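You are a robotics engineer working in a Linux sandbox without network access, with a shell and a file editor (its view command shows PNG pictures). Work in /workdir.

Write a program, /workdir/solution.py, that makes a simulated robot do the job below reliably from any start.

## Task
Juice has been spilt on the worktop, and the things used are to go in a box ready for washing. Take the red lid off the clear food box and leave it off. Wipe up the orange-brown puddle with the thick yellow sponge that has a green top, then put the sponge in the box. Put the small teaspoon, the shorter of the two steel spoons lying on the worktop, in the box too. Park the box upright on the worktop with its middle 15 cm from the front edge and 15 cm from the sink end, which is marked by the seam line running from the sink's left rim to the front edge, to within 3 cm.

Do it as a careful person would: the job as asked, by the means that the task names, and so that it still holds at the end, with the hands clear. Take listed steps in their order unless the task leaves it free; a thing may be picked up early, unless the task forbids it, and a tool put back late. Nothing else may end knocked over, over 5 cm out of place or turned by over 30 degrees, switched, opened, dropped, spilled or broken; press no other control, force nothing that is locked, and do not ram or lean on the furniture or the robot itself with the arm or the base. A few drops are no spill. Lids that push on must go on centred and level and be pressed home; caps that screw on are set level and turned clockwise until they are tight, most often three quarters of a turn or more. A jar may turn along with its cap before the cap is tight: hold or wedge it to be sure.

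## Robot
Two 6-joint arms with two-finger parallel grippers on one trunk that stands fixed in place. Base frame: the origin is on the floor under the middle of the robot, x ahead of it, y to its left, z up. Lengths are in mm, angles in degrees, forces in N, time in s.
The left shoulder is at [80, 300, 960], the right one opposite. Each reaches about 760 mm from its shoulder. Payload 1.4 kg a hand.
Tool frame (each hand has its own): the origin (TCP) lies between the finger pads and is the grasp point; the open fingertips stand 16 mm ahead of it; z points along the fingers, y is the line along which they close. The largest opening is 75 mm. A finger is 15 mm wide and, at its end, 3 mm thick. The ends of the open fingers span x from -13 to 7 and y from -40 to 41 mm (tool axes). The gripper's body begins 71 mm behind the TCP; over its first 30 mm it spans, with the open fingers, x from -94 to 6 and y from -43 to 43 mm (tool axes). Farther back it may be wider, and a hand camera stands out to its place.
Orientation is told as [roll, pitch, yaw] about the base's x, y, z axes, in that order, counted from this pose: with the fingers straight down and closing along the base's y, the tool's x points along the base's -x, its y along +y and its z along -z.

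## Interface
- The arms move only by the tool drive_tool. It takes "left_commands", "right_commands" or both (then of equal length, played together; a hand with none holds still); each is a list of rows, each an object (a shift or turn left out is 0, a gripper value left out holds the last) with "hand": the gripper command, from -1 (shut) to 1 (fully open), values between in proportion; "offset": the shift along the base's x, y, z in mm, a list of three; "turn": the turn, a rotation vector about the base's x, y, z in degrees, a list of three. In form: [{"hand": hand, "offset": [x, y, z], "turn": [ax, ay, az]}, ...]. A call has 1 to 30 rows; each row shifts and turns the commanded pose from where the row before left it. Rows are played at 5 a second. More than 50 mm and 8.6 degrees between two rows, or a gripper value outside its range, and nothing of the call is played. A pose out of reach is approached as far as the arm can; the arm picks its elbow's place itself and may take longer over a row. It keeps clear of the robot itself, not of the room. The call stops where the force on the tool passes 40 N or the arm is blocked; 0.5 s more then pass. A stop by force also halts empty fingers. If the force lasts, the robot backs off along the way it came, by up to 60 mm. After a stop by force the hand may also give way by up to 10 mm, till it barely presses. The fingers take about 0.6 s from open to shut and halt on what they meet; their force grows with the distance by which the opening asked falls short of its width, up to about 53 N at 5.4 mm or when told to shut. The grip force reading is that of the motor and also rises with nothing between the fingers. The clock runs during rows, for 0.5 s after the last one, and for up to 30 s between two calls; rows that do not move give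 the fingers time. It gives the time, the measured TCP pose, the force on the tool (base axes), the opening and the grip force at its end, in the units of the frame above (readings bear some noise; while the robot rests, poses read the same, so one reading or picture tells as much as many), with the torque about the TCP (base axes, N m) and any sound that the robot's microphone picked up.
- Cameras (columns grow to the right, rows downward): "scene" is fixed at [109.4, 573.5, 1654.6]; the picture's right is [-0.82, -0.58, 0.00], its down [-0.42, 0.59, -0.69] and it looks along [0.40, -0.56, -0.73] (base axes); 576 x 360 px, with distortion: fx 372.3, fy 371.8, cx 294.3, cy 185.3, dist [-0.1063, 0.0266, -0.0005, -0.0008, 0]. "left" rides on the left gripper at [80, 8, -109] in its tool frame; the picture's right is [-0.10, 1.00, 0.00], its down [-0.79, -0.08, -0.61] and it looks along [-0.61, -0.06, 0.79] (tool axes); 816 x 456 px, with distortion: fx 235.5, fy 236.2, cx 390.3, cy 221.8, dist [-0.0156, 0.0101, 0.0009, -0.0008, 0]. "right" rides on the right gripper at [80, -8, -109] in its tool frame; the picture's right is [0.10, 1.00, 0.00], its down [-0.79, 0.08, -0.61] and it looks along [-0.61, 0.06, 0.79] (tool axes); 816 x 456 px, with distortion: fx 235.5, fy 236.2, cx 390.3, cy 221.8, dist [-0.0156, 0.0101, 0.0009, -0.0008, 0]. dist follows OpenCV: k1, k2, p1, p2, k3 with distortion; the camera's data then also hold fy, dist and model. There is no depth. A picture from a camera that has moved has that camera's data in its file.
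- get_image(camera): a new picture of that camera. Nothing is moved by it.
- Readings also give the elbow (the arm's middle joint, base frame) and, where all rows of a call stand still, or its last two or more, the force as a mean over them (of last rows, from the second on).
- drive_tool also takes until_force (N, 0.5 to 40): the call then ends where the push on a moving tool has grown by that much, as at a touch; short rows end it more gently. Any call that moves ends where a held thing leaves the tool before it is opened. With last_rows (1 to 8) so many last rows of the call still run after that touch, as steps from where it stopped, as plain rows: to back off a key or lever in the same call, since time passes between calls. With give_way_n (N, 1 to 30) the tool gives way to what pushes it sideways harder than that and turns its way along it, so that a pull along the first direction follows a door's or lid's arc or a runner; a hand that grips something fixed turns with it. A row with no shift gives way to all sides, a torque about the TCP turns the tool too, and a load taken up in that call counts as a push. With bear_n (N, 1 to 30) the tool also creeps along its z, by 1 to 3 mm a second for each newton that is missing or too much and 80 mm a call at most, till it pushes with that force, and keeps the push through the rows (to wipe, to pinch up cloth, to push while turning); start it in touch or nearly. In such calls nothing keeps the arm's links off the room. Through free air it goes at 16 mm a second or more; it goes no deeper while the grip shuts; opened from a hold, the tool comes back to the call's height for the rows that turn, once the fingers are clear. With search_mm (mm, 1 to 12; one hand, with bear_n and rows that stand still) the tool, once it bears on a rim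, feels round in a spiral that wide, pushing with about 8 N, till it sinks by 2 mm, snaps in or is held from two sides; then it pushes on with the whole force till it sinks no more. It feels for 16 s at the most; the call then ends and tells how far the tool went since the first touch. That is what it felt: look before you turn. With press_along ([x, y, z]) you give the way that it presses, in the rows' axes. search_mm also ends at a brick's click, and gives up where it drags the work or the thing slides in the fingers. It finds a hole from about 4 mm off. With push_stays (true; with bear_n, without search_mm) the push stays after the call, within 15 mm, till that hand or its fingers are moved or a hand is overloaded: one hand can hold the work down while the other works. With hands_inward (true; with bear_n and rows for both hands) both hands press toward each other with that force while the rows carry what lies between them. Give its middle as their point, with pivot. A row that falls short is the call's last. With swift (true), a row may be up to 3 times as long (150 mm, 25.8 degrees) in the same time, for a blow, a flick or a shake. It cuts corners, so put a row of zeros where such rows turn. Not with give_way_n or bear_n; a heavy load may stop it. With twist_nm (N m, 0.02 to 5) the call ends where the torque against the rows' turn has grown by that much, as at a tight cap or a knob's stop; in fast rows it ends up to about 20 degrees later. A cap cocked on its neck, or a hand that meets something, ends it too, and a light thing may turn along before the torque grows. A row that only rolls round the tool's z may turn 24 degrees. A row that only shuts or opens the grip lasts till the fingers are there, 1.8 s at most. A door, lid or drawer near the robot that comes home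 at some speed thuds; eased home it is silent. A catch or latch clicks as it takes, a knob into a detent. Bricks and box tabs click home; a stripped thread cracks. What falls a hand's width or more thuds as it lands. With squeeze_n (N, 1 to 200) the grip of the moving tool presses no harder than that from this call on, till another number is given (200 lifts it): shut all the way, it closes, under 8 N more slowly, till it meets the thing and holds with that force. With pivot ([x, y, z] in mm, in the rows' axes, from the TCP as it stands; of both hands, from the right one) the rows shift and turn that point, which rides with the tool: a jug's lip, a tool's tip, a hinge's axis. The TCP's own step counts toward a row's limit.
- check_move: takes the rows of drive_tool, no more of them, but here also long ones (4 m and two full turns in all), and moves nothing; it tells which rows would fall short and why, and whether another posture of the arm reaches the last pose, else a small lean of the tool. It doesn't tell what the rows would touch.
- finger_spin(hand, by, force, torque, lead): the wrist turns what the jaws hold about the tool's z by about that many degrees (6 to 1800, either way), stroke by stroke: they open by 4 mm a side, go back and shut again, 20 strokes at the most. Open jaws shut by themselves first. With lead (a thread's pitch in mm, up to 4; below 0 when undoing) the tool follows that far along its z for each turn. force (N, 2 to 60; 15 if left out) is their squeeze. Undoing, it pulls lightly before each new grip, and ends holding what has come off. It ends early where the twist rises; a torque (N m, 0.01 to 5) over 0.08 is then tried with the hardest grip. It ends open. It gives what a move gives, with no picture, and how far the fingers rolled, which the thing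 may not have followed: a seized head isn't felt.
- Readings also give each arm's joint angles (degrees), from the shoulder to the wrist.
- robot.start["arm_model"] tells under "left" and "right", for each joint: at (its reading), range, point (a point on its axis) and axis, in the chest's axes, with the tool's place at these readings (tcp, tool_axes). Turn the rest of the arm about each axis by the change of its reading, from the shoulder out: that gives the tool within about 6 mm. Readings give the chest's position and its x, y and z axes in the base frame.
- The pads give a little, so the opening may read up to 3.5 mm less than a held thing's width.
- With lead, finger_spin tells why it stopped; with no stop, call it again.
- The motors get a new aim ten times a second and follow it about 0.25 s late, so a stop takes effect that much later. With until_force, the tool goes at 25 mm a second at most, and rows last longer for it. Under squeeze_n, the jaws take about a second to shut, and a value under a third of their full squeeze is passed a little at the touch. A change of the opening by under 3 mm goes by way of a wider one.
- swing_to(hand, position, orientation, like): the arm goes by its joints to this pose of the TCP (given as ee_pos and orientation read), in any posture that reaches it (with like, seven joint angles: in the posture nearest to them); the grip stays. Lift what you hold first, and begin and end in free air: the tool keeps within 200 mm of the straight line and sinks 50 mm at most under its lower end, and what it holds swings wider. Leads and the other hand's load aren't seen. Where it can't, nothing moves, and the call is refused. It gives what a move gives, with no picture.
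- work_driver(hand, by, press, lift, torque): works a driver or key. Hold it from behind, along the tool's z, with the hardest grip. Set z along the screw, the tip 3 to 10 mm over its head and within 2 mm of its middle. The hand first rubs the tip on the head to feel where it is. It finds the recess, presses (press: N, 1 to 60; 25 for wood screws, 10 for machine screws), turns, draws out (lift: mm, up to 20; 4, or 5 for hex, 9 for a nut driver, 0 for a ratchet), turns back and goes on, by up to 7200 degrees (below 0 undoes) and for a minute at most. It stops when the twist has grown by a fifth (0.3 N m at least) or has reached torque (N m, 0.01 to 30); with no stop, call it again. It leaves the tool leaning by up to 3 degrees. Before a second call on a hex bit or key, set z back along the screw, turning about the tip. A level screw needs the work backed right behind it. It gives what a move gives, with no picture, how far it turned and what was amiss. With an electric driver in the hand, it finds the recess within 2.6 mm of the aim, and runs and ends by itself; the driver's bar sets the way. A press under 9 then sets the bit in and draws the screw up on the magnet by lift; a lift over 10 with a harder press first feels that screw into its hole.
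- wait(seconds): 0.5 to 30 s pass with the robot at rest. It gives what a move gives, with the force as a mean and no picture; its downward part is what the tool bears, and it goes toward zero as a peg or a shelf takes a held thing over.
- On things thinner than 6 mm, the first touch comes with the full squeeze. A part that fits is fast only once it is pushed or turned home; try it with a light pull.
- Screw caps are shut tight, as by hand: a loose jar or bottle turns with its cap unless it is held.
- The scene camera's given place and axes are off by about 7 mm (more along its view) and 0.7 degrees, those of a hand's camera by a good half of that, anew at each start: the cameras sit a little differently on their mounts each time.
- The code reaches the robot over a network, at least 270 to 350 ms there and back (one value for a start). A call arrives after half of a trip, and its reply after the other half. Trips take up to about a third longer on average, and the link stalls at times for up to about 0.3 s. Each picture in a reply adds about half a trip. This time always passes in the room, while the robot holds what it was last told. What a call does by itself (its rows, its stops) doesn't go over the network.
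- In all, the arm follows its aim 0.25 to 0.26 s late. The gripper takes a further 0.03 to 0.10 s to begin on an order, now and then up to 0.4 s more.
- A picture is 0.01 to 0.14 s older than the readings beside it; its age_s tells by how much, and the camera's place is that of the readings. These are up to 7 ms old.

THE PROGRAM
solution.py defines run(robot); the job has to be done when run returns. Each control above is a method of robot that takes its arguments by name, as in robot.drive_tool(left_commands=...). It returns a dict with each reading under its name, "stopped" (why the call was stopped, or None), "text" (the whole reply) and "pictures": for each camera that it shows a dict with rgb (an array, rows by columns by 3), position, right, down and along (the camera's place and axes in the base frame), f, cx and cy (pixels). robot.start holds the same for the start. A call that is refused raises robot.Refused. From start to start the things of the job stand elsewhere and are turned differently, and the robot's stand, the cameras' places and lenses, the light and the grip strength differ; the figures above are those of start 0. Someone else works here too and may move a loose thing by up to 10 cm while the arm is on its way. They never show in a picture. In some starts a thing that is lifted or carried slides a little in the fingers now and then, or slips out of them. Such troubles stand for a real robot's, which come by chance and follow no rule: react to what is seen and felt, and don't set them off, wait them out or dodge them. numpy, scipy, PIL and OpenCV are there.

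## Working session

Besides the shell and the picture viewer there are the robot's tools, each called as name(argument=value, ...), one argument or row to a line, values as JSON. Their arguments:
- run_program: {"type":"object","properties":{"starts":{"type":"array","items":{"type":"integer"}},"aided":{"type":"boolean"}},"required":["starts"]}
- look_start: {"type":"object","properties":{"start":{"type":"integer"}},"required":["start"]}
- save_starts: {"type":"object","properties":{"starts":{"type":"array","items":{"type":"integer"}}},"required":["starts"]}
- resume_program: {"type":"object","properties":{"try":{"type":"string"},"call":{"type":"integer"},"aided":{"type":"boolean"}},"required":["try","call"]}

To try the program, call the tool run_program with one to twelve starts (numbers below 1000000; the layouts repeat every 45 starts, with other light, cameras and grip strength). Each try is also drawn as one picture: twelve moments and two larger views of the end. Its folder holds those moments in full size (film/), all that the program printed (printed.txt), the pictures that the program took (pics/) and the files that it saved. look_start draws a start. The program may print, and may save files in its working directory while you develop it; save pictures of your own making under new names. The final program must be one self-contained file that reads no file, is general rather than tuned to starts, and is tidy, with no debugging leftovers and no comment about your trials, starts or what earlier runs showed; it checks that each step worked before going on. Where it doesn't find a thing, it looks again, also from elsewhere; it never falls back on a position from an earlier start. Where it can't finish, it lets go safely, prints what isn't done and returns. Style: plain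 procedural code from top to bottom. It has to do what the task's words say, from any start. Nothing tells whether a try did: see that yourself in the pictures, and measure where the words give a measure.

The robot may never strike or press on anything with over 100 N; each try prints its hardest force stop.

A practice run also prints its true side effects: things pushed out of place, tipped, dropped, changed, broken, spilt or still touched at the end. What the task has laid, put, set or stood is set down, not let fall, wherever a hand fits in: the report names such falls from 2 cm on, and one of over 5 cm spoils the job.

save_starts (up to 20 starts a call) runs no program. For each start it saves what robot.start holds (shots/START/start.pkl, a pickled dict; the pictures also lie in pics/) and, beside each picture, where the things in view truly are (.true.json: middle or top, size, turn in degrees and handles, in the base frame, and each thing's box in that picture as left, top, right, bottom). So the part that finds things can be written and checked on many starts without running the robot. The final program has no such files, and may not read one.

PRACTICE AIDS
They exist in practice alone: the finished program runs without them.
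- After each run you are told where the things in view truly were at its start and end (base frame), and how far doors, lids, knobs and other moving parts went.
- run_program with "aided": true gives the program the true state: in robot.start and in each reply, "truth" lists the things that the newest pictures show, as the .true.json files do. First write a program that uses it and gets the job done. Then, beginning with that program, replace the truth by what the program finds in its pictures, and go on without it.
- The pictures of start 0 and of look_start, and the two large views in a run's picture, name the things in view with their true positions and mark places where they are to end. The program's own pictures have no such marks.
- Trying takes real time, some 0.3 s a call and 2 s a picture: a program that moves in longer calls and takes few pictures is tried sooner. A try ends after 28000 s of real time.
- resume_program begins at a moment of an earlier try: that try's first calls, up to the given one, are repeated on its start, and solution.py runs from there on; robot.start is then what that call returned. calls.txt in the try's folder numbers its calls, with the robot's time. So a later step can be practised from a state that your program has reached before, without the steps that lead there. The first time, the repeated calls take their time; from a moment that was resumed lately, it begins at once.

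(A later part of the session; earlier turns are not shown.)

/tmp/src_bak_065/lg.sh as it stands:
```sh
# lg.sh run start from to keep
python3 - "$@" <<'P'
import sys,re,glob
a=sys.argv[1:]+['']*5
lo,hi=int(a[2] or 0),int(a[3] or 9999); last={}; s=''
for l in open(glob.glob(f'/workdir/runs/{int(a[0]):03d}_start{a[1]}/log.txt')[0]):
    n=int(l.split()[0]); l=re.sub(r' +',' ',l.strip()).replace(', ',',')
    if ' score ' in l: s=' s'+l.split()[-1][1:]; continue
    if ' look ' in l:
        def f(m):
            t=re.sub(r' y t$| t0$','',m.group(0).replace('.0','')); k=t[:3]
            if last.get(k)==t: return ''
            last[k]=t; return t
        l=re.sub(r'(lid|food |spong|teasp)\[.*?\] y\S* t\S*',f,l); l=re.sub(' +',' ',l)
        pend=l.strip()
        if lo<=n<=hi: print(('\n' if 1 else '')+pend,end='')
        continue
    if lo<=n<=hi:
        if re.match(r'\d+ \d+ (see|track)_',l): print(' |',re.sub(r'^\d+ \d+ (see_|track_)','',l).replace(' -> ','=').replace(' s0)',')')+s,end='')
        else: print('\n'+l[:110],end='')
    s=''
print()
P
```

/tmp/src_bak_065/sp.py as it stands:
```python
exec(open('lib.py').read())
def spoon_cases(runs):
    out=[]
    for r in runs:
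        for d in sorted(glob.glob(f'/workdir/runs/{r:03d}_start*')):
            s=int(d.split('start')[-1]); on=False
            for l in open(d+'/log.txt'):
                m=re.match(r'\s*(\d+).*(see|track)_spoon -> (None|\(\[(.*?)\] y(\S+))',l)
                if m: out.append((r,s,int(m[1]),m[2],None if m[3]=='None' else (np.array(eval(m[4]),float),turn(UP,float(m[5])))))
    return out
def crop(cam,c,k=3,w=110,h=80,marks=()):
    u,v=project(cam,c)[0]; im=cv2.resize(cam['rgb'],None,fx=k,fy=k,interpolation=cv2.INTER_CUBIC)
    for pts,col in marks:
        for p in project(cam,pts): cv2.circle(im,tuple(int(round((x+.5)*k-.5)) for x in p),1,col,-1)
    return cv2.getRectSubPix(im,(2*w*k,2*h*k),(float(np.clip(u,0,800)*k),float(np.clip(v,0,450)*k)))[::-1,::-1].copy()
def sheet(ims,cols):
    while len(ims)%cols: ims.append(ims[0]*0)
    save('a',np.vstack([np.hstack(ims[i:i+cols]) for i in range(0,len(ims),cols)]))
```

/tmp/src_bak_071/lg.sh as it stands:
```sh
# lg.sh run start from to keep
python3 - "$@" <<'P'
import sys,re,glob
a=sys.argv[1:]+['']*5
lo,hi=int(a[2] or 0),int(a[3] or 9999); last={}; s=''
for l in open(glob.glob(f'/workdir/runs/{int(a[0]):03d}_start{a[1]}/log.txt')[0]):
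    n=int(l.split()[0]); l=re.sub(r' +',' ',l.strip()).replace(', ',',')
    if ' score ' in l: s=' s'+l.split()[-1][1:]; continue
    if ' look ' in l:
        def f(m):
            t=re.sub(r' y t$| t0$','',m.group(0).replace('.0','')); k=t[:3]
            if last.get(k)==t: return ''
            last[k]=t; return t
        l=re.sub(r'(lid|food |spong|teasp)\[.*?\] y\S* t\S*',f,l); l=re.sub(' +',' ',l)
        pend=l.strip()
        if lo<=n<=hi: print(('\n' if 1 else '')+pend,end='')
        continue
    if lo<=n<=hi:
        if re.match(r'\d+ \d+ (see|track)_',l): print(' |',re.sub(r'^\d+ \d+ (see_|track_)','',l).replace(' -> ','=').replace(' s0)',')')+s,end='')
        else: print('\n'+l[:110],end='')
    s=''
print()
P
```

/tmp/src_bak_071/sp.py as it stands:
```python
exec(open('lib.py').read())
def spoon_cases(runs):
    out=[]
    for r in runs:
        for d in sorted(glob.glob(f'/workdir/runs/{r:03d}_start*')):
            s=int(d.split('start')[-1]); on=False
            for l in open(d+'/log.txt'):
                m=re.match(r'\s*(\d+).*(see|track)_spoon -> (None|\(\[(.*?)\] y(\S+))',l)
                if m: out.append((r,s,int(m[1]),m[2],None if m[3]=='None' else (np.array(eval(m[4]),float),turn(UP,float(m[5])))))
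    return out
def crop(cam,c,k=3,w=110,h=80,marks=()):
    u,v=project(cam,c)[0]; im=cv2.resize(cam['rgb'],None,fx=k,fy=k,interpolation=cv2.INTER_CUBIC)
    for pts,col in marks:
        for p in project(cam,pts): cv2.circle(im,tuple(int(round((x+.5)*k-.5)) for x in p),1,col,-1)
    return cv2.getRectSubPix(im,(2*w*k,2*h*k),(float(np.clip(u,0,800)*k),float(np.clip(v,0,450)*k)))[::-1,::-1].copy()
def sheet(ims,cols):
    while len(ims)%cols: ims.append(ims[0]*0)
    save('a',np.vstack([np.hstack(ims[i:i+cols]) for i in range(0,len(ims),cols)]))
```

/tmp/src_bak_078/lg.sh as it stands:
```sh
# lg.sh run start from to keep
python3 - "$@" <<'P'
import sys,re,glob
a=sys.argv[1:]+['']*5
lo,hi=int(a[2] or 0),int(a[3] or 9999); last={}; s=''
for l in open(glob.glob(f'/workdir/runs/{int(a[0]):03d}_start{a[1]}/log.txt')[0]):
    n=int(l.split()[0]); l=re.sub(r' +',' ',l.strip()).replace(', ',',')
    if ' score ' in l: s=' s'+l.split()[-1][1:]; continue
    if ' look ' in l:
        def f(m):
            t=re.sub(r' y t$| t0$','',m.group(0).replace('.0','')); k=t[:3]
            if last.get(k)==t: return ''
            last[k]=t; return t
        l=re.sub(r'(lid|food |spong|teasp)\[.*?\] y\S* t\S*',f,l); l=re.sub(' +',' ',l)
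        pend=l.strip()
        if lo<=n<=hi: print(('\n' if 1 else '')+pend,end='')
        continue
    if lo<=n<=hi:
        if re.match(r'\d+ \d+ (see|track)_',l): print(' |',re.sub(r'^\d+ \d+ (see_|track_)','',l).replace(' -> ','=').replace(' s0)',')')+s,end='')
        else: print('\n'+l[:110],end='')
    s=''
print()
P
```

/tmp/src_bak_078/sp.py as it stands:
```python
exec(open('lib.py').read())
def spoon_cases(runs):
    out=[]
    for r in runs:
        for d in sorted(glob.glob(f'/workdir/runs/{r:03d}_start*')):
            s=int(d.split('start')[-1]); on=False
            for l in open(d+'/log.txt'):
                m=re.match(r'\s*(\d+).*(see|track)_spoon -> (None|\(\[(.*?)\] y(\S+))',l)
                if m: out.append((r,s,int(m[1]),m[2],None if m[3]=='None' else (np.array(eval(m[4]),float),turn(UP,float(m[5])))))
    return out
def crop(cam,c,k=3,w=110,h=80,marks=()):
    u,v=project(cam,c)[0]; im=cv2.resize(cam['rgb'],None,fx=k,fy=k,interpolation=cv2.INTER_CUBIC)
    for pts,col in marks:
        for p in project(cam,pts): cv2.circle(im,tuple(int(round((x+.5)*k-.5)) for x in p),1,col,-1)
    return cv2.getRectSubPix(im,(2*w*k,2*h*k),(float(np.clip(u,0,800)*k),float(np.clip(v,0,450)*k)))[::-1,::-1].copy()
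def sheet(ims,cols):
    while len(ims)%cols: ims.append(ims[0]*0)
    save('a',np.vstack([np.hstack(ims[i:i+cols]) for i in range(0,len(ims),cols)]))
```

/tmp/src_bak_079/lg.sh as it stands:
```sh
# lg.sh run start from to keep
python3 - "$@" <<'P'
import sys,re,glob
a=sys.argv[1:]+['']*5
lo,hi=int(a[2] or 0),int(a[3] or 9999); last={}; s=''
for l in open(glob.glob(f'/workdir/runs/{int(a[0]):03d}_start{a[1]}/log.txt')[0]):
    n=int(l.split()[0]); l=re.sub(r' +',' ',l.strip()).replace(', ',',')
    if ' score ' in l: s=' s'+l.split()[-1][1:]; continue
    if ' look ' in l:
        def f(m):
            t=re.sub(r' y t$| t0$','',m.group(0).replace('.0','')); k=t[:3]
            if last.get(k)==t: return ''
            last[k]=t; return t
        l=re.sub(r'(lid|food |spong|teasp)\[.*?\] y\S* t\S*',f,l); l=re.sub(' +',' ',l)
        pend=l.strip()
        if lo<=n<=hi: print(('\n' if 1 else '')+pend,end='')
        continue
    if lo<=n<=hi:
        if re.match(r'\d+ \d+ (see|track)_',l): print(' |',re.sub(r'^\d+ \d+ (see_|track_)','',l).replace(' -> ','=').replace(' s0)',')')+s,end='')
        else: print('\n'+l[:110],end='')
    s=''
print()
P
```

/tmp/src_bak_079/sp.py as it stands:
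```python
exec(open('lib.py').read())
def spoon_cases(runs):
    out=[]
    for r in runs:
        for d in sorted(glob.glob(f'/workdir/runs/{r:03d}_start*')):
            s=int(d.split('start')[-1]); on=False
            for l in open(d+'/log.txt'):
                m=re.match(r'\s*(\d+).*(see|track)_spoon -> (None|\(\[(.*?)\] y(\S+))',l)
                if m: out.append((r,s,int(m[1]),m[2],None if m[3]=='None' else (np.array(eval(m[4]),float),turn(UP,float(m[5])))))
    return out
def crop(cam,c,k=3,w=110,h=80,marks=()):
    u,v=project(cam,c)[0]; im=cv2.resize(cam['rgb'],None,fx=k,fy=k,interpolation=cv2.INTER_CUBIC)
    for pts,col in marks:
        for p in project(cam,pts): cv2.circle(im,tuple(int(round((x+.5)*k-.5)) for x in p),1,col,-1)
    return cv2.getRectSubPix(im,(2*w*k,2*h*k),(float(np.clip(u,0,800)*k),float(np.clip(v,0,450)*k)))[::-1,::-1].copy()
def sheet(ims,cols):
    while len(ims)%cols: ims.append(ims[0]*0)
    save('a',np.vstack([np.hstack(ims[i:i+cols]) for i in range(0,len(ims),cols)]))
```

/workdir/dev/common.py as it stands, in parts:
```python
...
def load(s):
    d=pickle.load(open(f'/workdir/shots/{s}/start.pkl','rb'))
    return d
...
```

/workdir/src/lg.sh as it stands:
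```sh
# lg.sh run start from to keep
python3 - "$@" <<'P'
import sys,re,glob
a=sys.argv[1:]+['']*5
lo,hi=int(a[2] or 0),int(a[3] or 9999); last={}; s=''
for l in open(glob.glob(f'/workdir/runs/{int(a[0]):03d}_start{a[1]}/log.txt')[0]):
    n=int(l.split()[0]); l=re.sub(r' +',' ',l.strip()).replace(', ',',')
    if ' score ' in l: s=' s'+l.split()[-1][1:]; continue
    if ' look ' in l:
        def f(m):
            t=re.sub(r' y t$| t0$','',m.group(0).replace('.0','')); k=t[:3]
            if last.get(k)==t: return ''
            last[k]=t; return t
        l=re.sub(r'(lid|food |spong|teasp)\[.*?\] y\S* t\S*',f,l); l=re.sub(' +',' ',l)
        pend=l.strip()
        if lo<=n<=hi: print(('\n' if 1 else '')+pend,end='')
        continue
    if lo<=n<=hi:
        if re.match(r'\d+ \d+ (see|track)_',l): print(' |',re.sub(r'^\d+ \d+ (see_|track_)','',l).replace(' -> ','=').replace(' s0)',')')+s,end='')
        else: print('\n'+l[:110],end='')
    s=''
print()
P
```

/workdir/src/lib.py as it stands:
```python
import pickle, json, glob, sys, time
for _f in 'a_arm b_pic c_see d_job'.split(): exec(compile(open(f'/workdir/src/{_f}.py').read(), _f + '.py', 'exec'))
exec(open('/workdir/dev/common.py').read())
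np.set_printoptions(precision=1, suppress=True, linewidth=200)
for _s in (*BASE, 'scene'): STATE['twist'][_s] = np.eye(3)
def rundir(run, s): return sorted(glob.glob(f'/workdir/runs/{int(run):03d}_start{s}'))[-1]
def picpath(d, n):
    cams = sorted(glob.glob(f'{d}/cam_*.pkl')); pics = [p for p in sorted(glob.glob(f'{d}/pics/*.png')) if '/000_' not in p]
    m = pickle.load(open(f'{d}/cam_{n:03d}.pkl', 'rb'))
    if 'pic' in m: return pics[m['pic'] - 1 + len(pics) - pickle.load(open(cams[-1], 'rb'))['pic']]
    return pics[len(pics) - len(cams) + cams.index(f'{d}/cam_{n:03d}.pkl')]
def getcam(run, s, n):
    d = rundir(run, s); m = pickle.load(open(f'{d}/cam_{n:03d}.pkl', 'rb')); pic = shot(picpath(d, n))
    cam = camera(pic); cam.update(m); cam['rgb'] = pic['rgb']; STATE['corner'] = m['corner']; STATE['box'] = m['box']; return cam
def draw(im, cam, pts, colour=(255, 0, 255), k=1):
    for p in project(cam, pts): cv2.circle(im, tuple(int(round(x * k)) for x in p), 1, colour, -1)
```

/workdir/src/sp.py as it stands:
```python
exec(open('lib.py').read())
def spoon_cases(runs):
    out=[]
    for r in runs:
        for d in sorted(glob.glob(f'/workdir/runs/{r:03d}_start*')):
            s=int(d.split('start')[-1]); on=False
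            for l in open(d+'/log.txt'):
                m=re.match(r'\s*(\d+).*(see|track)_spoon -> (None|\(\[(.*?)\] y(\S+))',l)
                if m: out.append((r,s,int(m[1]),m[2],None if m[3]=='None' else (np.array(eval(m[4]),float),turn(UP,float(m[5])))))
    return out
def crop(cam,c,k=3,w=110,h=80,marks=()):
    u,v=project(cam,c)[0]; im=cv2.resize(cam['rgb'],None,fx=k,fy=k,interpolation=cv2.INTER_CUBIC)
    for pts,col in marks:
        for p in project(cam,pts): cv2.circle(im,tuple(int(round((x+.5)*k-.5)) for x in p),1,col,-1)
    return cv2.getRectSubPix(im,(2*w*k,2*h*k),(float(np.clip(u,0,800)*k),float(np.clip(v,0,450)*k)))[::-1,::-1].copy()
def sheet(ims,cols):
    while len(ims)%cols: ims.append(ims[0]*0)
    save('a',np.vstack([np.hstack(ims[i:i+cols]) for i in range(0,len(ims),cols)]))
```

run_program(
  starts=[114,144,181,183,198,199,202,203,205,206,207,210],
  aided=true,
)

```text
start 114: the program ran to its end; ended at 461 s after 266 calls; force stops 1, the hardest at 40 N; side effects: none; picture: runs/079_start114/film.png
truly, at the start (base frame, mm): food box middle [620.0, 50.0, 930.0], turned 0.0 degrees; sponge middle [706.0, -76.0, 916.0]; teaspoon middle [683.0, 273.0, 907.0], turned -115.0 degrees; worktop top [760.0, 520.0, 900.0], turned -90.0 degrees; scouring pad middle [530.0, 400.0, 905.0]; top kitchen drawer middle [622.0, 85.0, 777.0], slid to 0.0 (shut 0.0, open 475.0); lid middle [620.0, 50.0, 959.0], turned 0.0 degrees
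truly, at the end (base frame, mm): food box middle [537.0, -120.0, 930.0], turned 10.0 degrees; sponge middle [532.0, -121.0, 920.0]; teaspoon middle [531.0, -115.0, 942.0], turned -150.0 degrees; worktop top [760.0, 520.0, 900.0], turned -90.0 degrees; scouring pad middle [530.0, 400.0, 905.0]; lid middle [515.0, 556.0, 913.0], turned -4.0 degrees; plain spoon middle [756.0, 442.0, 905.0], turned -2.0 degrees
truly, parts that move: top kitchen drawer slides from 0 (shut) to 475 (open) mm: 0 at the start, 0 to 0 on the way, 0 at the end; second kitchen drawer slides from 0 (shut) to 475 (open) mm: 0 at the start, 0 to 0 on the way, 0 at the end; right pan cupboard door turns from 0 (shut) to 108 (open) degrees: 0 at the start, 0 to 0 on the way, 0 at the end

start 144: the program ran to its end; ended at 362 s after 219 calls; force stops 0; side effects: none; picture: runs/079_start144/film.png
truly, at the start (base frame, mm): food box middle [520.0, 0.0, 930.0], turned 0.0 degrees; sponge middle [569.0, -199.0, 916.0]; teaspoon middle [615.0, 189.0, 907.0], turned 46.0 degrees; worktop top [660.0, 470.0, 900.0], turned -90.0 degrees; scouring pad middle [430.0, 350.0, 905.0]; mug middle [410.0, 634.0, 954.0], turned -90.0 degrees; lid middle [520.0, 0.0, 959.0], turned 0.0 degrees; plain spoon middle [656.0, 392.0, 905.0], turned -2.0 degrees; top kitchen drawer middle [522.0, 35.0, 777.0], slid to 0.0 (shut 0.0, open 475.0)
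truly, at the end (base frame, mm): food box middle [438.0, -171.0, 930.0], turned 10.0 degrees; sponge middle [438.0, -173.0, 920.0]; teaspoon middle [431.0, -166.0, 942.0], turned 31.0 degrees; worktop top [660.0, 470.0, 900.0], turned -90.0 degrees; lid middle [395.0, 493.0, 913.0], turned -1.0 degrees; scouring pad middle [430.0, 350.0, 905.0]; mug middle [410.0, 634.0, 954.0], turned -90.0 degrees; plain spoon middle [656.0, 392.0, 905.0], turned -2.0 degrees; side plate middle [660.0, 550.0, 910.0], turned -60.0 degrees; slim teaspoon middle [731.0, -424.0, 826.0], turned 1.0 degrees; slim teaspoon middle [732.0, -433.0, 826.0], turned 12.0 degrees; patterned fork middle [739.0, -461.0, 833.0], turned 47.0 degrees; small whisk middle [763.0, -478.0, 845.0], turned 84.0 degrees
truly, parts that move: top kitchen drawer slides from 0 (shut) to 475 (open) mm: 0 at the start, 0 to 0 on the way, 0 at the end; second kitchen drawer slides from 0 (shut) to 475 (open) mm: 0 at the start, 0 to 0 on the way, 0 at the end; right pan cupboard door turns from 0 (shut) to 108 (open) degrees: 0 at the start, 0 to 0 on the way, 0 at the end

start 181: the program ran to its end; ended at 410 s after 242 calls; force stops 0; side effects: none; picture: runs/079_start181/film.png
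truly, at the start (base frame, mm): food box middle [570.0, 50.0, 930.0], turned 0.0 degrees; sponge middle [671.0, -121.0, 916.0]; teaspoon middle [650.0, 316.0, 907.0], turned 122.0 degrees; worktop top [710.0, 520.0, 900.0], turned -90.0 degrees; scouring pad middle [480.0, 400.0, 905.0]; top kitchen drawer middle [572.0, 85.0, 777.0], slid to 0.0 (shut 0.0, open 475.0); lid middle [570.0, 50.0, 959.0], turned 0.0 degrees; second kitchen drawer middle [572.0, 85.0, 634.0], slid to 0.0 (shut 0.0, open 475.0)
truly, at the end (base frame, mm): food box middle [492.0, -122.0, 930.0], turned 9.0 degrees; sponge middle [484.0, -125.0, 920.0]; teaspoon middle [489.0, -116.0, 941.0], turned -161.0 degrees; worktop top [710.0, 520.0, 900.0], turned -90.0 degrees; scouring pad middle [480.0, 400.0, 905.0]; lid middle [439.0, 535.0, 913.0], turned 0.0 degrees; mug middle [460.0, 684.0, 954.0], turned -90.0 degrees; plain spoon middle [706.0, 442.0, 905.0], turned -2.0 degrees; side plate middle [710.0, 600.0, 910.0], turned -60.0 degrees
truly, parts that move: top kitchen drawer slides from 0 (shut) to 475 (open) mm: 0 at the start, 0 to 0 on the way, 0 at the end; second kitchen drawer slides from 0 (shut) to 475 (open) mm: 0 at the start, 0 to 0 on the way, 0 at the end

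start 183: the program ran to its end; ended at 1044 s after 638 calls; force stops 0; side effects: none; picture: runs/079_start183/film.png
truly, at the start (base frame, mm): food box middle [570.0, 50.0, 930.0], turned 0.0 degrees; sponge middle [548.0, -238.0, 945.0]; teaspoon middle [692.0, 249.0, 907.0], turned -3.0 degrees; worktop top [710.0, 520.0, 900.0], turned -90.0 degrees; scouring pad middle [480.0, 400.0, 905.0]; top kitchen drawer middle [572.0, 85.0, 777.0], slid to 0.0 (shut 0.0, open 475.0); lid middle [570.0, 50.0, 959.0], turned 0.0 degrees; second kitchen drawer middle [572.0, 85.0, 634.0], slid to 0.0 (shut 0.0, open 475.0)
truly, at the end (base frame, mm): food box middle [444.0, 64.0, 930.0], turned 22.0 degrees; sponge middle [555.0, -223.0, 934.0]; teaspoon middle [692.0, 249.0, 907.0], turned -3.0 degrees; worktop top [710.0, 520.0, 900.0], turned -90.0 degrees; scouring pad middle [480.0, 400.0, 905.0]; lid middle [432.0, 539.0, 913.0], turned -2.0 degrees; mug middle [460.0, 684.0, 954.0], turned -90.0 degrees; plain spoon middle [706.0, 442.0, 905.0], turned -2.0 degrees; side plate middle [710.0, 600.0, 910.0], turned -60.0 degrees
truly, parts that move: top kitchen drawer slides from 0 (shut) to 475 (open) mm: 0 at the start, 0 to 0 on the way, 0 at the end; second kitchen drawer slides from 0 (shut) to 475 (open) mm: 0 at the start, 0 to 0 on the way, 0 at the end
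Stopped: the sponge could not be picked up
Not done: wipe up the puddle; put the sponge in the box; put the teaspoon in the box; park the box

start 198: the program ran to its end; ended at 443 s after 258 calls; force stops 0; side effects: none; picture: runs/079_start198/film.png
truly, at the start (base frame, mm): food box middle [570.0, 0.0, 930.0], turned 0.0 degrees; sponge middle [704.0, -137.0, 916.0]; teaspoon middle [559.0, 208.0, 907.0], turned -68.0 degrees; worktop top [710.0, 470.0, 900.0], turned -90.0 degrees; scouring pad middle [480.0, 350.0, 905.0]; lid middle [570.0, 0.0, 959.0], turned 0.0 degrees; mug middle [460.0, 634.0, 954.0], turned -90.0 degrees; top kitchen drawer middle [572.0, 35.0, 777.0], slid to 0.0 (shut 0.0, open 475.0); plain spoon middle [706.0, 392.0, 905.0], turned -2.0 degrees
truly, at the end (base frame, mm): food box middle [487.0, -172.0, 930.0], turned 10.0 degrees; sponge middle [487.0, -172.0, 920.0]; teaspoon middle [487.0, -175.0, 942.0], turned 11.0 degrees; scouring pad middle [480.0, 350.0, 905.0]; plain spoon middle [706.0, 392.0, 905.0], turned -2.0 degrees
truly, parts that move: top kitchen drawer slides from 0 (shut) to 475 (open) mm: 0 at the start, 0 to 0 on the way, 0 at the end; second kitchen drawer slides from 0 (shut) to 475 (open) mm: 0 at the start, 0 to 0 on the way, 0 at the end; spray bottle trigger turns from 0 (shut) to 20 (open) degrees: -0 at the start, -0 to -0 on the way, -0 at the end

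start 199: the program ran to its end; ended at 396 s after 244 calls; force stops 0; side effects: none; picture: runs/079_start199/film.png
truly, at the start (base frame, mm): food box middle [570.0, 50.0, 930.0], turned 0.0 degrees; sponge middle [627.0, -121.0, 916.0]; teaspoon middle [569.0, 285.0, 907.0], turned -155.0 degrees; worktop top [710.0, 520.0, 900.0], turned -90.0 degrees; scouring pad middle [480.0, 400.0, 905.0]; top kitchen drawer middle [572.0, 85.0, 777.0], slid to 0.0 (shut 0.0, open 475.0); lid middle [570.0, 50.0, 959.0], turned 0.0 degrees; second kitchen drawer middle [572.0, 85.0, 634.0], slid to 0.0 (shut 0.0, open 475.0)
truly, at the end (base frame, mm): food box middle [492.0, -120.0, 930.0], turned 10.0 degrees; sponge middle [493.0, -120.0, 920.0]; teaspoon middle [490.0, -122.0, 942.0], turned -169.0 degrees; worktop top [710.0, 520.0, 900.0], turned -90.0 degrees; scouring pad middle [480.0, 400.0, 905.0]; lid middle [445.0, 547.0, 913.0], turned -4.0 degrees; mug middle [460.0, 684.0, 954.0], turned -90.0 degrees; plain spoon middle [706.0, 442.0, 905.0], turned -2.0 degrees; side plate middle [710.0, 600.0, 910.0], turned -60.0 degrees
truly, parts that move: top kitchen drawer slides from 0 (shut) to 475 (open) mm: 0 at the start, 0 to 0 on the way, 0 at the end; second kitchen drawer slides from 0 (shut) to 475 (open) mm: 0 at the start, 0 to 0 on the way, 0 at the end

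start 202: the program ran to its end; ended at 407 s after 242 calls; force stops 0; side effects: none; picture: runs/079_start202/film.png
truly, at the start (base frame, mm): food box middle [570.0, 0.0, 930.0], turned 0.0 degrees; sponge middle [632.0, -237.0, 916.0]; teaspoon middle [534.0, 207.0, 907.0], turned 70.0 degrees; worktop top [710.0, 470.0, 900.0], turned -90.0 degrees; scouring pad middle [480.0, 350.0, 905.0]; top kitchen drawer middle [572.0, 35.0, 777.0], slid to 0.0 (shut 0.0, open 475.0); lid middle [570.0, 0.0, 959.0], turned 0.0 degrees; second kitchen drawer middle [572.0, 35.0, 634.0], slid to 0.0 (shut 0.0, open 475.0); mug middle [460.0, 634.0, 954.0], turned -90.0 degrees
truly, at the end (base frame, mm): food box middle [487.0, -169.0, 930.0], turned 10.0 degrees; sponge middle [495.0, -169.0, 920.0]; teaspoon middle [483.0, -166.0, 941.0], turned 18.0 degrees; worktop top [710.0, 470.0, 900.0], turned -90.0 degrees; scouring pad middle [455.0, 329.0, 905.0]; lid middle [488.0, 495.0, 913.0], turned -6.0 degrees; mug middle [460.0, 634.0, 954.0], turned -90.0 degrees; side plate middle [710.0, 550.0, 910.0], turned -60.0 degrees; plain spoon middle [706.0, 392.0, 905.0], turned -2.0 degrees
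truly, parts that move: top kitchen drawer slides from 0 (shut) to 475 (open) mm: 0 at the start, 0 to 0 on the way, 0 at the end; second kitchen drawer slides from 0 (shut) to 475 (open) mm: 0 at the start, 0 to 0 on the way, 0 at the end

start 203: the program ran to its end; ended at 435 s after 257 calls; force stops 0; side effects: none; picture: runs/079_start203/film.png
truly, at the start (base frame, mm): food box middle [570.0, 50.0, 930.0], turned 0.0 degrees; sponge middle [665.0, -208.0, 917.0]; teaspoon middle [705.0, 274.0, 907.0], turned 50.0 degrees; worktop top [710.0, 520.0, 900.0], turned -90.0 degrees; scouring pad middle [480.0, 400.0, 905.0]; top kitchen drawer middle [572.0, 85.0, 777.0], slid to 0.0 (shut 0.0, open 475.0); lid middle [570.0, 50.0, 959.0], turned 0.0 degrees; second kitchen drawer middle [572.0, 85.0, 634.0], slid to 0.0 (shut 0.0, open 475.0)
truly, at the end (base frame, mm): food box middle [487.0, -119.0, 930.0], turned 10.0 degrees; sponge middle [495.0, -119.0, 920.0]; teaspoon middle [486.0, -120.0, 941.0], turned 12.0 degrees; scouring pad middle [480.0, 400.0, 905.0]; plain spoon middle [706.0, 442.0, 905.0], turned -2.0 degrees; side plate middle [710.0, 600.0, 910.0], turned -60.0 degrees
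truly, parts that move: top kitchen drawer slides from 0 (shut) to 475 (open) mm: 0 at the start, 0 to 0 on the way, 0 at the end; second kitchen drawer slides from 0 (shut) to 475 (open) mm: 0 at the start, 0 to 0 on the way, 0 at the end

start 205: the program ran to its end; ended at 495 s after 293 calls; force stops 1, the hardest at 40 N; side effects: none; picture: runs/079_start205/film.png
truly, at the start (base frame, mm): food box middle [570.0, 0.0, 930.0], turned 0.0 degrees; sponge middle [640.0, -119.0, 916.0]; teaspoon middle [693.0, 136.0, 907.0], turned -46.0 degrees; worktop top [710.0, 470.0, 900.0], turned -90.0 degrees; scouring pad middle [480.0, 350.0, 905.0]; top kitchen drawer middle [572.0, 35.0, 777.0], slid to 0.0 (shut 0.0, open 475.0); lid middle [570.0, 0.0, 959.0], turned 0.0 degrees; second kitchen drawer middle [572.0, 35.0, 634.0], slid to 0.0 (shut 0.0, open 475.0); mug middle [460.0, 634.0, 954.0], turned -90.0 degrees
truly, at the end (base frame, mm): food box middle [489.0, -172.0, 930.0], turned 9.0 degrees; sponge middle [491.0, -173.0, 920.0]; teaspoon middle [488.0, -172.0, 941.0], turned 9.0 degrees; worktop top [710.0, 470.0, 900.0], turned -90.0 degrees; lid middle [446.0, 489.0, 913.0], turned -4.0 degrees; scouring pad middle [480.0, 350.0, 905.0]; mug middle [460.0, 634.0, 954.0], turned -90.0 degrees; side plate middle [710.0, 550.0, 910.0], turned -60.0 degrees; plain spoon middle [706.0, 392.0, 905.0], turned -2.0 degrees
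truly, parts that move: top kitchen drawer slides from 0 (shut) to 475 (open) mm: 0 at the start, 0 to 0 on the way, 0 at the end; second kitchen drawer slides from 0 (shut) to 475 (open) mm: 0 at the start, 0 to 0 on the way, 0 at the end; third kitchen drawer slides from 0 (shut) to 475 (open) mm: 0 at the start, 0 to 0 on the way, 0 at the end

start 206: the program ran to its end; ended at 413 s after 247 calls; force stops 0; side effects: none; picture: runs/079_start206/film.png
truly, at the start (base frame, mm): food box middle [520.0, 100.0, 930.0], turned 0.0 degrees; sponge middle [683.0, -145.0, 916.0]; teaspoon middle [618.0, 339.0, 907.0], turned -79.0 degrees; worktop top [660.0, 570.0, 900.0], turned -90.0 degrees; scouring pad middle [430.0, 450.0, 905.0]; lid middle [520.0, 100.0, 959.0], turned 0.0 degrees; top kitchen drawer middle [522.0, 135.0, 777.0], slid to 0.0 (shut 0.0, open 475.0); plain spoon middle [656.0, 492.0, 905.0], turned -2.0 degrees
truly, at the end (base frame, mm): food box middle [443.0, -76.0, 930.0], turned 13.0 degrees; sponge middle [445.0, -75.0, 920.0]; teaspoon middle [440.0, -86.0, 943.0], turned -5.0 degrees; worktop top [660.0, 570.0, 900.0], turned -90.0 degrees; scouring pad middle [430.0, 450.0, 905.0]; lid middle [390.0, 594.0, 913.0], turned -3.0 degrees; plain spoon middle [656.0, 492.0, 905.0], turned -2.0 degrees; mug middle [410.0, 734.0, 954.0], turned -90.0 degrees; side plate middle [660.0, 650.0, 910.0], turned -60.0 degrees; bowl middle [741.0, -515.0, 882.0], turned -90.0 degrees; small whisk middle [763.0, -378.0, 845.0], turned 84.0 degrees; patterned fork middle [739.0, -361.0, 833.0], turned 47.0 degrees; top kitchen drawer middle [522.0, 135.0, 777.0], slid to 0.0 (shut 0.0, open 475.0); bowl middle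 [741.0, -515.0, 854.0], turned -90.0 degrees; slim teaspoon middle [731.0, -324.0, 826.0], turned 1.0 degrees; slim teaspoon middle [732.0, -333.0, 826.0], turned 12.0 degrees
truly, parts that move: top kitchen drawer slides from 0 (shut) to 475 (open) mm: 0 at the start, 0 to 0 on the way, 0 at the end; second kitchen drawer slides from 0 (shut) to 475 (open) mm: 0 at the start, 0 to 0 on the way, 0 at the end; right pan cupboard door turns from 0 (shut) to 108 (open) degrees: 0 at the start, 0 to 0 on the way, 0 at the end

start 207: the program ran to its end; ended at 399 s after 243 calls; force stops 0; side effects: none; picture: runs/079_start207/film.png
truly, at the start (base frame, mm): food box middle [570.0, 0.0, 930.0], turned 0.0 degrees; sponge middle [683.0, -173.0, 916.0]; teaspoon middle [582.0, 183.0, 907.0], turned -59.0 degrees; worktop top [710.0, 470.0, 900.0], turned -90.0 degrees; scouring pad middle [480.0, 350.0, 905.0]; top kitchen drawer middle [572.0, 35.0, 777.0], slid to 0.0 (shut 0.0, open 475.0); lid middle [570.0, 0.0, 959.0], turned 0.0 degrees; second kitchen drawer middle [572.0, 35.0, 634.0], slid to 0.0 (shut 0.0, open 475.0)
truly, at the end (base frame, mm): food box middle [488.0, -171.0, 930.0], turned 11.0 degrees; sponge middle [487.0, -170.0, 920.0]; teaspoon middle [487.0, -170.0, 942.0], turned 10.0 degrees; scouring pad middle [480.0, 350.0, 905.0]; plain spoon middle [706.0, 392.0, 905.0], turned -2.0 degrees
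truly, parts that move: top kitchen drawer slides from 0 (shut) to 475 (open) mm: 0 at the start, 0 to 0 on the way, 0 at the end; second kitchen drawer slides from 0 (shut) to 475 (open) mm: 0 at the start, 0 to 0 on the way, 0 at the end

start 210: the program ran to its end; ended at 384 s after 233 calls; force stops 1, the hardest at 40 N; side effects: none; picture: runs/079_start210/film.png
truly, at the start (base frame, mm): food box middle [520.0, 100.0, 930.0], turned 0.0 degrees; sponge middle [625.0, -165.0, 916.0]; teaspoon middle [517.0, 284.0, 907.0], turned 13.0 degrees; worktop top [660.0, 570.0, 900.0], turned -90.0 degrees; scouring pad middle [430.0, 450.0, 905.0]; lid middle [520.0, 100.0, 959.0], turned 0.0 degrees; top kitchen drawer middle [522.0, 135.0, 777.0], slid to 0.0 (shut 0.0, open 475.0); plain spoon middle [656.0, 492.0, 905.0], turned -2.0 degrees
truly, at the end (base frame, mm): food box middle [435.0, -72.0, 930.0], turned 11.0 degrees; sponge middle [433.0, -72.0, 920.0]; teaspoon middle [435.0, -76.0, 942.0], turned 12.0 degrees; worktop top [660.0, 570.0, 900.0], turned -90.0 degrees; scouring pad middle [425.0, 443.0, 905.0]; lid middle [436.0, 610.0, 913.0], turned -16.0 degrees; plain spoon middle [656.0, 492.0, 905.0], turned -2.0 degrees; mug middle [410.0, 734.0, 954.0], turned -90.0 degrees; side plate middle [660.0, 650.0, 910.0], turned -60.0 degrees; bowl middle [741.0, -515.0, 882.0], turned -90.0 degrees; small whisk middle [763.0, -378.0, 845.0], turned 84.0 degrees; patterned fork middle [739.0, -361.0, 833.0], turned 47.0 degrees; bowl middle [741.0, -515.0, 854.0], turned -90.0 degrees; slim teaspoon middle [731.0, -324.0, 826.0], turned 1.0 degrees; slim teaspoon middle [732.0, -333.0, 826.0], turned 12.0 degrees
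truly, parts that move: top kitchen drawer slides from 0 (shut) to 475 (open) mm: 0 at the start, 0 to 0 on the way, 0 at the end; second kitchen drawer slides from 0 (shut) to 475 (open) mm: 0 at the start, 0 to 0 on the way, 0 at the end
```

```bash
cd /workdir/src; for s in 114 205 210; do n=$(grep 'force on the tool' ../runs/079_start$s/log.txt | awk '{print $1}'); echo == $s $n; sh lg.sh 079 $s $((n-6)) $((n+1)) | tail -4 | cut -c1-150; grep -E "^($((n-1))|$n) " ../runs/079_start$s/joints.txt | sed 's/read .* p / p /' | cut -c1-190; done; sh lg.sh 079 183 110 260 | cut -c1-170 | head -50
```

```text
== 114 52

52 80 !! ['left'] heard: pop
52 80 !! ['left'] stopped in row 1 (right hand): the force on the tool passed its limit at 40 N (the readings 
51 left rows 1 aim [-19.    6.9 105.9   8.6   3.6   9.2] q [-21.9   6.8 106.    9.8  -4.8   8.4]  p [502, 114, 1017] F [-4, -7, 0]
52 left rows 1 aim [-18.3   6.9 105.8   8.4   5.4   9.6] q [-17.8   6.8 105.9   9.9   2.7   9.2]  p [521, 168, 1017] F [2, 0, -1]
== 205 53

53 79 !! ['left'] heard: pop
53 79 !! ['left'] stopped in row 1 (right hand): the force on the tool passed its limit at 40 N (the readings 
52 left rows 1 aim [-26.2  13.7  96.   16.8   9.    8.1] q [-29.3  13.7  96.3  17.1   0.3   7.6]  p [498, 61, 1010] F [-8, -6, -3]
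53 left rows 1 aim [-25.5  13.7  96.   16.7  10.8   8.6] q [-24.8  13.6  96.4  17.2   8.3   8.4]  p [523, 119, 1011] F [4, -2, 2]
== 210 54

53 78 !! ['left'] heard: pop
54 79 !! ['left'] stopped in row 3 (right hand): the force on the tool passed its limit at 40 N (the readings 
53 left rows 1 aim [-11.7   3.3 107.7   7.8  -3.2  14.8] q [-14.3   3.2 108.1  10.6 -10.1  14.4]  p [507, 167, 1028] F [-10, -4, -6]
54 left rows 6 aim [-19.6   2.1 109.7   9.8  -8.8  16.1] q [-13.3   3.2 107.9  10.7  -6.3  14.8]  p [513, 186, 1029] F [3, -1, 2]

110 176 look left [429,96,1054] | box=([497,62,927] y-34) s.51
110 176 > slide_box(left,([497,62,927] y-34 s0),([441,68,930] y21 s0))
112 179 look left [495,114,1034] | box=([497,63,929] y-36) s.47
115 182 look left [515,101,988] | box=([497,61,930] y-35) s.49
117 187 grip left 0 -> 7.6 f21.3 at [521,95,957]
120 193 grip left 30 -> 30.0 f0.0 at [428,105,959]
124 198 look left [420,82,1034] food [444,64,930] y22 | box=([446,71,931] y22) s.54
124 198 put_box -> ([446,71,931] y22 s0)
125 202 > wipe_puddle([[499,-88,900],arr(2982,3)])
125 202 > take_sponge([659,-118,900])
126 204 grip right 75 -> 74.9 f0.1 at [400,-373,1089]
128 206 look right [505,-165,1078] | sponge=None s.91
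130 210 look right [435,-84,1129] | sponge=None s.53
131 210 look scene | sponge=None
132 210 look left [394,408,1090] | sponge=None
134 215 look right [433,-319,1139] | sponge=None s.44
136 219 look right [475,-146,1056] | sponge=([545,-231,953] y-98 s43) s.84
136 219 > topple_sponge(([545,-231,953] y-98 s43))
140 231 grip right 75 -> 74.9 f0.1 at [540,-202,990]
143 236 look right [495,-238,1046] spong[546,-223,931] | sponge=([540,-220,944] y-92 s18) s.96
143 236 > drag(right,([540,-220,944] y88 s0),track_sponge,[-26,-12,13],75,[-63,46,0],-30.00)
145 242 look right [501,-251,1038] | sponge=([548,-224,946] y76) s.57
148 245 look right [543,-252,990] | sponge=None s.41
149 247 grip right 75 -> 74.9 f0.0 at [544,-251,997]
152 252 look right [467,-178,1033] | sponge=([540,-215,942] y87 s16) s.94
154 258 look right [541,-250,1023] | sponge=([547,-235,937] y86) s.62
157 261 look right [546,-247,972] | sponge=([548,-244,939] y89) s.53
162 268 !! ['right'] stopped in row 2 (right hand): the held thing left the tool; the commanded pose is now th
163 269 grip right 28 -> 29.3 f6.6 at [543,-241,953]
164 271 !! ['right'] stopped in row 4 (right hand): the held thing left the tool; the commanded pose is now th
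165 273 grip right 75 -> 74.5 f0.0 at [599,-247,1009]
168 277 look right [489,-225,1047] spong[548,-239,945] | sponge=([545,-234,954] y-98 s45) s.91
168 277 > topple_sponge(([545,-234,954] y-98 s45))
172 289 grip right 75 -> 74.9 f0.0 at [542,-206,990]
175 293 look right [494,-242,1046] spong[549,-219,926] | sponge=([543,-217,940] y-97 s10) s.95
177 299 look right [547,-252,1018] | sponge=([550,-230,937] y82) s.77
180 302 look right [550,-241,971] | sponge=([549,-226,934] y82) s.67
185 309 grip right 28 -> 29.3 f9.0 at [549,-225,946]
187 310 look right [559,-233,972] spong[558,-225,942]
187 310 sits_level -> False
189 314 grip right 75 -> 74.9 f0.0 at [540,-220,954]
192 319 look right [487,-224,1051] spong[550,-220,930] | sponge=([542,-215,941] y-97 s33) s.76
192 319 > topple_sponge(([542,-215,941] y-97 s33))
196 330 grip right 75 -> 74.5 f0.1 at [569,-204,989]
199 335 look right [492,-225,1049] spong[549,-220,928] | sponge=([542,-216,942] y-97 s13) s.95
201 341 look right [538,-252,1022] | sponge=([549,-231,938] y81) s.70
204 344 look right [546,-243,977] | sponge=([549,-230,935] y81) s.60
208 350 grip right 28 -> 29.6 f10.1 at [550,-229,947]
210 351 look right [554,-240,978] spong[554,-229,947]
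```

View /workdir/runs/079_start183/film.png

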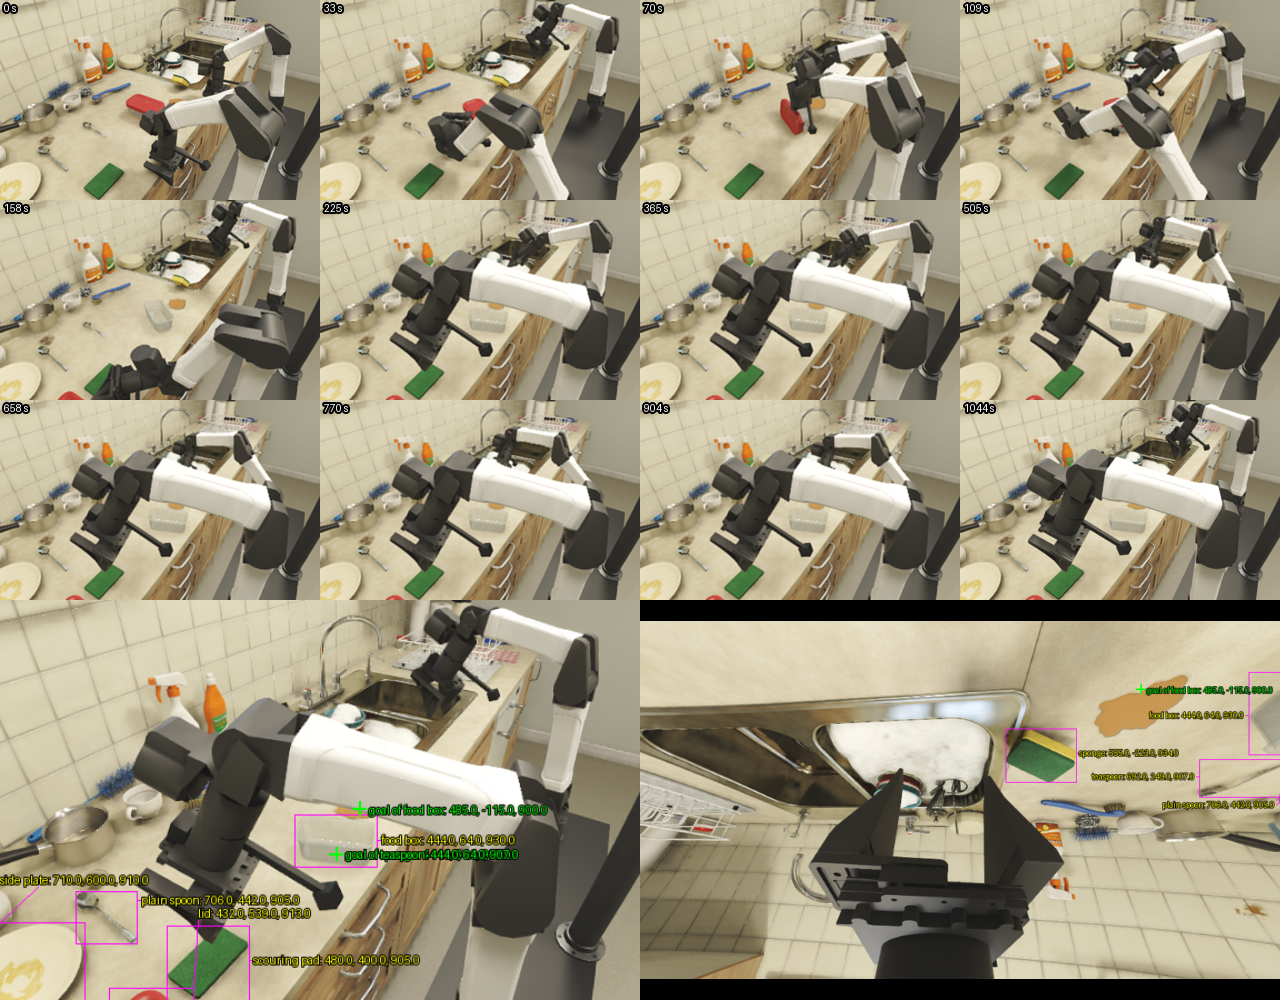

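```bash
cd /workdir/src; for s in 114 205 210 181 198; do n=$(grep 'heard: pop' ../runs/079_start$s/log.txt | awk '{print $1}'); echo == $s $n; grep -E " right " ../runs/079_start$s/joints.txt | awk -v n=$n '$1>n-9 && $1<n+5' | sed 's/read .* p / p /' | cut -c1-190; done; sed -n 50,55p ../runs/079_start210/calls.txt | cut -c1-250
```

```text
== 114 52
44 right rows 1 aim [28.2 31.7 74.4 28.8 25.3 66.7] q [28.3 32.5 73.9 28.4 25.  66.5]  p [492, 55, 1012] F [6, 3, 0]
46 right rows 9 aim [27.7 39.8 77.8 38.  21.5 60.5] q [27.7 33.9 74.6 30.  27.1 62.8]  p [486, 48, 992] F [-7, -3, 13]
54 right rows 8 aim [27.7 33.  72.9 26.1 29.1 63.7] q [27.8 34.5 74.3 30.8 26.7 62.4]  p [484, 48, 986] F [-4, -2, -5]
55 right rows 5 aim [23.3 21.9 78.7 41.  29.9 58.2] q [23.5 22.5 78.7 41.4 28.8 58.2]  p [452, -6, 1041] F [0, 1, -2]
56 right rows 9 aim [-13.5   3.3  76.7  69.9   2.5  -0.7] q [-13.3   3.2  77.2  69.5   2.2  -0.4]  p [401, -374, 1094] F [-1, 0, -1]
== 205 53
45 right rows 1 aim [22.8 22.9 86.8 26.8 27.6 62.4] q [22.8 23.8 86.7 26.5 27.1 62.5]  p [480, -4, 1009] F [4, 1, 0]
47 right rows 9 aim [22.7 30.3 91.6 35.3 21.4 56.8] q [22.6 24.7 88.1 27.6 27.3 59.2]  p [472, -9, 989] F [-4, -3, 16]
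55 right rows 8 aim [22.7 23.8 86.5 23.3 29.6 60.1] q [22.6 25.  87.8 27.3 27.1 59.2]  p [474, -8, 988] F [-4, -3, -5]
56 right rows 5 aim [17.2 13.3 89.2 40.1 30.8 54.2] q [17.3 13.8 89.  40.5 29.5 54.2]  p [441, -63, 1044] F [6, 1, 3]
57 right rows 8 aim [-12.7   1.9  78.6  68.    0.7  -0.4] q [-12.6   2.4  79.2  68.1   0.4  -0. ]  p [400, -375, 1089] F [6, 0, 2]
== 210 53
45 right rows 1 aim [32.7 37.4 65.2 31.6 20.7 67.2] q [32.6 38.  65.7 31.3 20.9 67.7]  p [492, 92, 1005] F [0, -2, -2]
47 right rows 10 aim [32.3 44.4 71.  39.5 17.1 63.5] q [32.3 38.8 67.2 31.6 21.7 65.5]  p [488, 87, 986] F [-2, -2, 14]
55 right rows 8 aim [32.3 37.7 66.2 27.5 23.5 66.4] q [32.4 38.6 66.4 29.1 22.5 65.8]  p [493, 94, 1000] F [3, 2, -1]
56 right rows 5 aim [28.8 24.9 73.5 37.  25.3 62.8] q [29.  25.9 72.8 37.7 24.6 62.7]  p [461, 42, 1054] F [3, 2, 1]
57 right rows 11 aim [-12.4   2.3  79.   68.6   0.5  -1.5] q [-12.5   2.3  79.   68.2   0.4  -1.7]  p [399, -376, 1090] F [7, -1, 5]
== 181 47
39 right rows 4 aim [28.4 31.1 73.5 31.5 26.  60.7] q [28.2 30.2 73.1 31.9 26.3 60.6]  p [480, 48, 1029] F [0, 0, 3]
40 right rows 1 aim [28.4 31.1 72.5 31.5 26.8 60.1] q [28.3 30.5 72.7 31.7 26.4 60.4]  p [481, 50, 1029] F [-1, 0, 0]
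42 right rows 2 aim [29.4 31.1 78.2 25.5 24.5 62.2] q [29.1 31.  77.4 25.7 25.  62. ]  p [483, 56, 1006] F [6, 2, 3]
43 right rows 1 aim [29.4 29.9 78.2 25.5 24.5 61.5] q [29.2 30.7 78.5 25.2 24.6 62. ]  p [481, 56, 1002] F [9, 4, 1]
45 right rows 9 aim [28.7 37.8 81.7 35.8 20.9 56.6] q [28.8 32.  78.2 27.  26.4 59.2]  p [476, 52, 989] F [0, -1, 15]
49 right rows 10 aim [28.7 31.  76.7 23.7 28.3 59.8] q [28.7 32.  77.1 24.1 27.8 59.6]  p [484, 59, 1005] F [4, 2, -3]
50 right rows 5 aim [24.  19.7 80.7 34.8 31.4 55.7] q [24.4 20.2 81.2 34.  30.8 55.9]  p [454, 6, 1060] F [0, 1, 0]
51 right rows 9 aim [-13.4  -0.3  82.7  64.9   2.8  -2.2] q [-13.1  -0.3  83.6  64.    2.7  -1.5]  p [400, -372, 1086] F [-1, 0, -1]
== 198 50
42 right rows 3 aim [20.7 27.6 77.6 39.  31.  57.9] q [20.5 26.8 77.3 39.2 31.6 57.7]  p [477, -17, 1023] F [0, 0, 3]
44 right rows 2 aim [21.  28.1 81.5 34.2 30.8 59.2] q [20.8 27.5 81.2 34.4 31.3 59.1]  p [479, -14, 1002] F [3, 0, 2]
46 right rows 8 aim [20.8 34.7 84.8 41.8 24.5 52.3] q [20.7 29.4 80.8 36.  31.1 55. ]  p [476, -17, 983] F [-6, -2, 13]
52 right rows 9 aim [20.8 28.3 80.2 32.5 34.1 55.5] q [20.8 29.6 80.2 32.7 33.5 55.6]  p [483, -9, 995] F [2, 1, -2]
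53 right rows 5 aim [14.8 19.6 79.  46.3 37.3 49.6] q [15.1 20.7 79.2 45.9 36.5 49.9]  p [458, -62, 1052] F [3, 2, -1]
54 right rows 9 aim [-11.5   6.2  72.4  74.   -2.1   1. ] q [-11.7   7.   72.3  73.9  -1.1   0.9]  p [403, -373, 1092] F [4, 0, 1]
50 74.9 s drive_tool
51 76.0 s drive_tool
52 76.9 s drive_tool
53 78.0 s drive_tool
54 79.3 s drive_tool
55 81.7 s drive_tool
```

```bash
cd /workdir/src; cat > t46.py <<'E'
exec(open('sp.py').read())
ims=[]
for n in (136,143,152,175,192,199):
    cam=getcam(79,183,n); ims.append(crop(cam,np.array([548,-235,925.]),3,70,55))
sheet(ims,3)
E
python3 t46.py; sed -n 1,3p ../runs/079_start183/calls.txt; python3 -c "
import pickle
for n in (143,175,199): print(pickle.load(open('/workdir/runs/079_start183/cam_%03d.pkl'%n,'rb'))['truth']['sponge'])"
```

```text
1 1.8 s drive_tool
2 3.6 s drive_tool
3 5.0 s drive_tool
{'name': 'sponge', 'centre': [546.0, -223.0, 931.0], 'corners': [[577.0, -177.0, 931.0], [518.0, -175.0, 933.0], [515.0, -269.0, 931.0], [574.0, -271.0, 929.0]], 'top_z': 960.0}
{'name': 'sponge', 'centre': [549.0, -219.0, 926.0], 'corners': [[585.0, -177.0, 921.0], [525.0, -169.0, 921.0], [514.0, -261.0, 932.0], [573.0, -269.0, 930.0]], 'top_z': 949.0}
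{'name': 'sponge', 'centre': [549.0, -220.0, 928.0], 'corners': [[584.0, -177.0, 924.0], [524.0, -170.0, 926.0], [514.0, -263.0, 932.0], [573.0, -270.0, 930.0]], 'top_z': 953.0}
```

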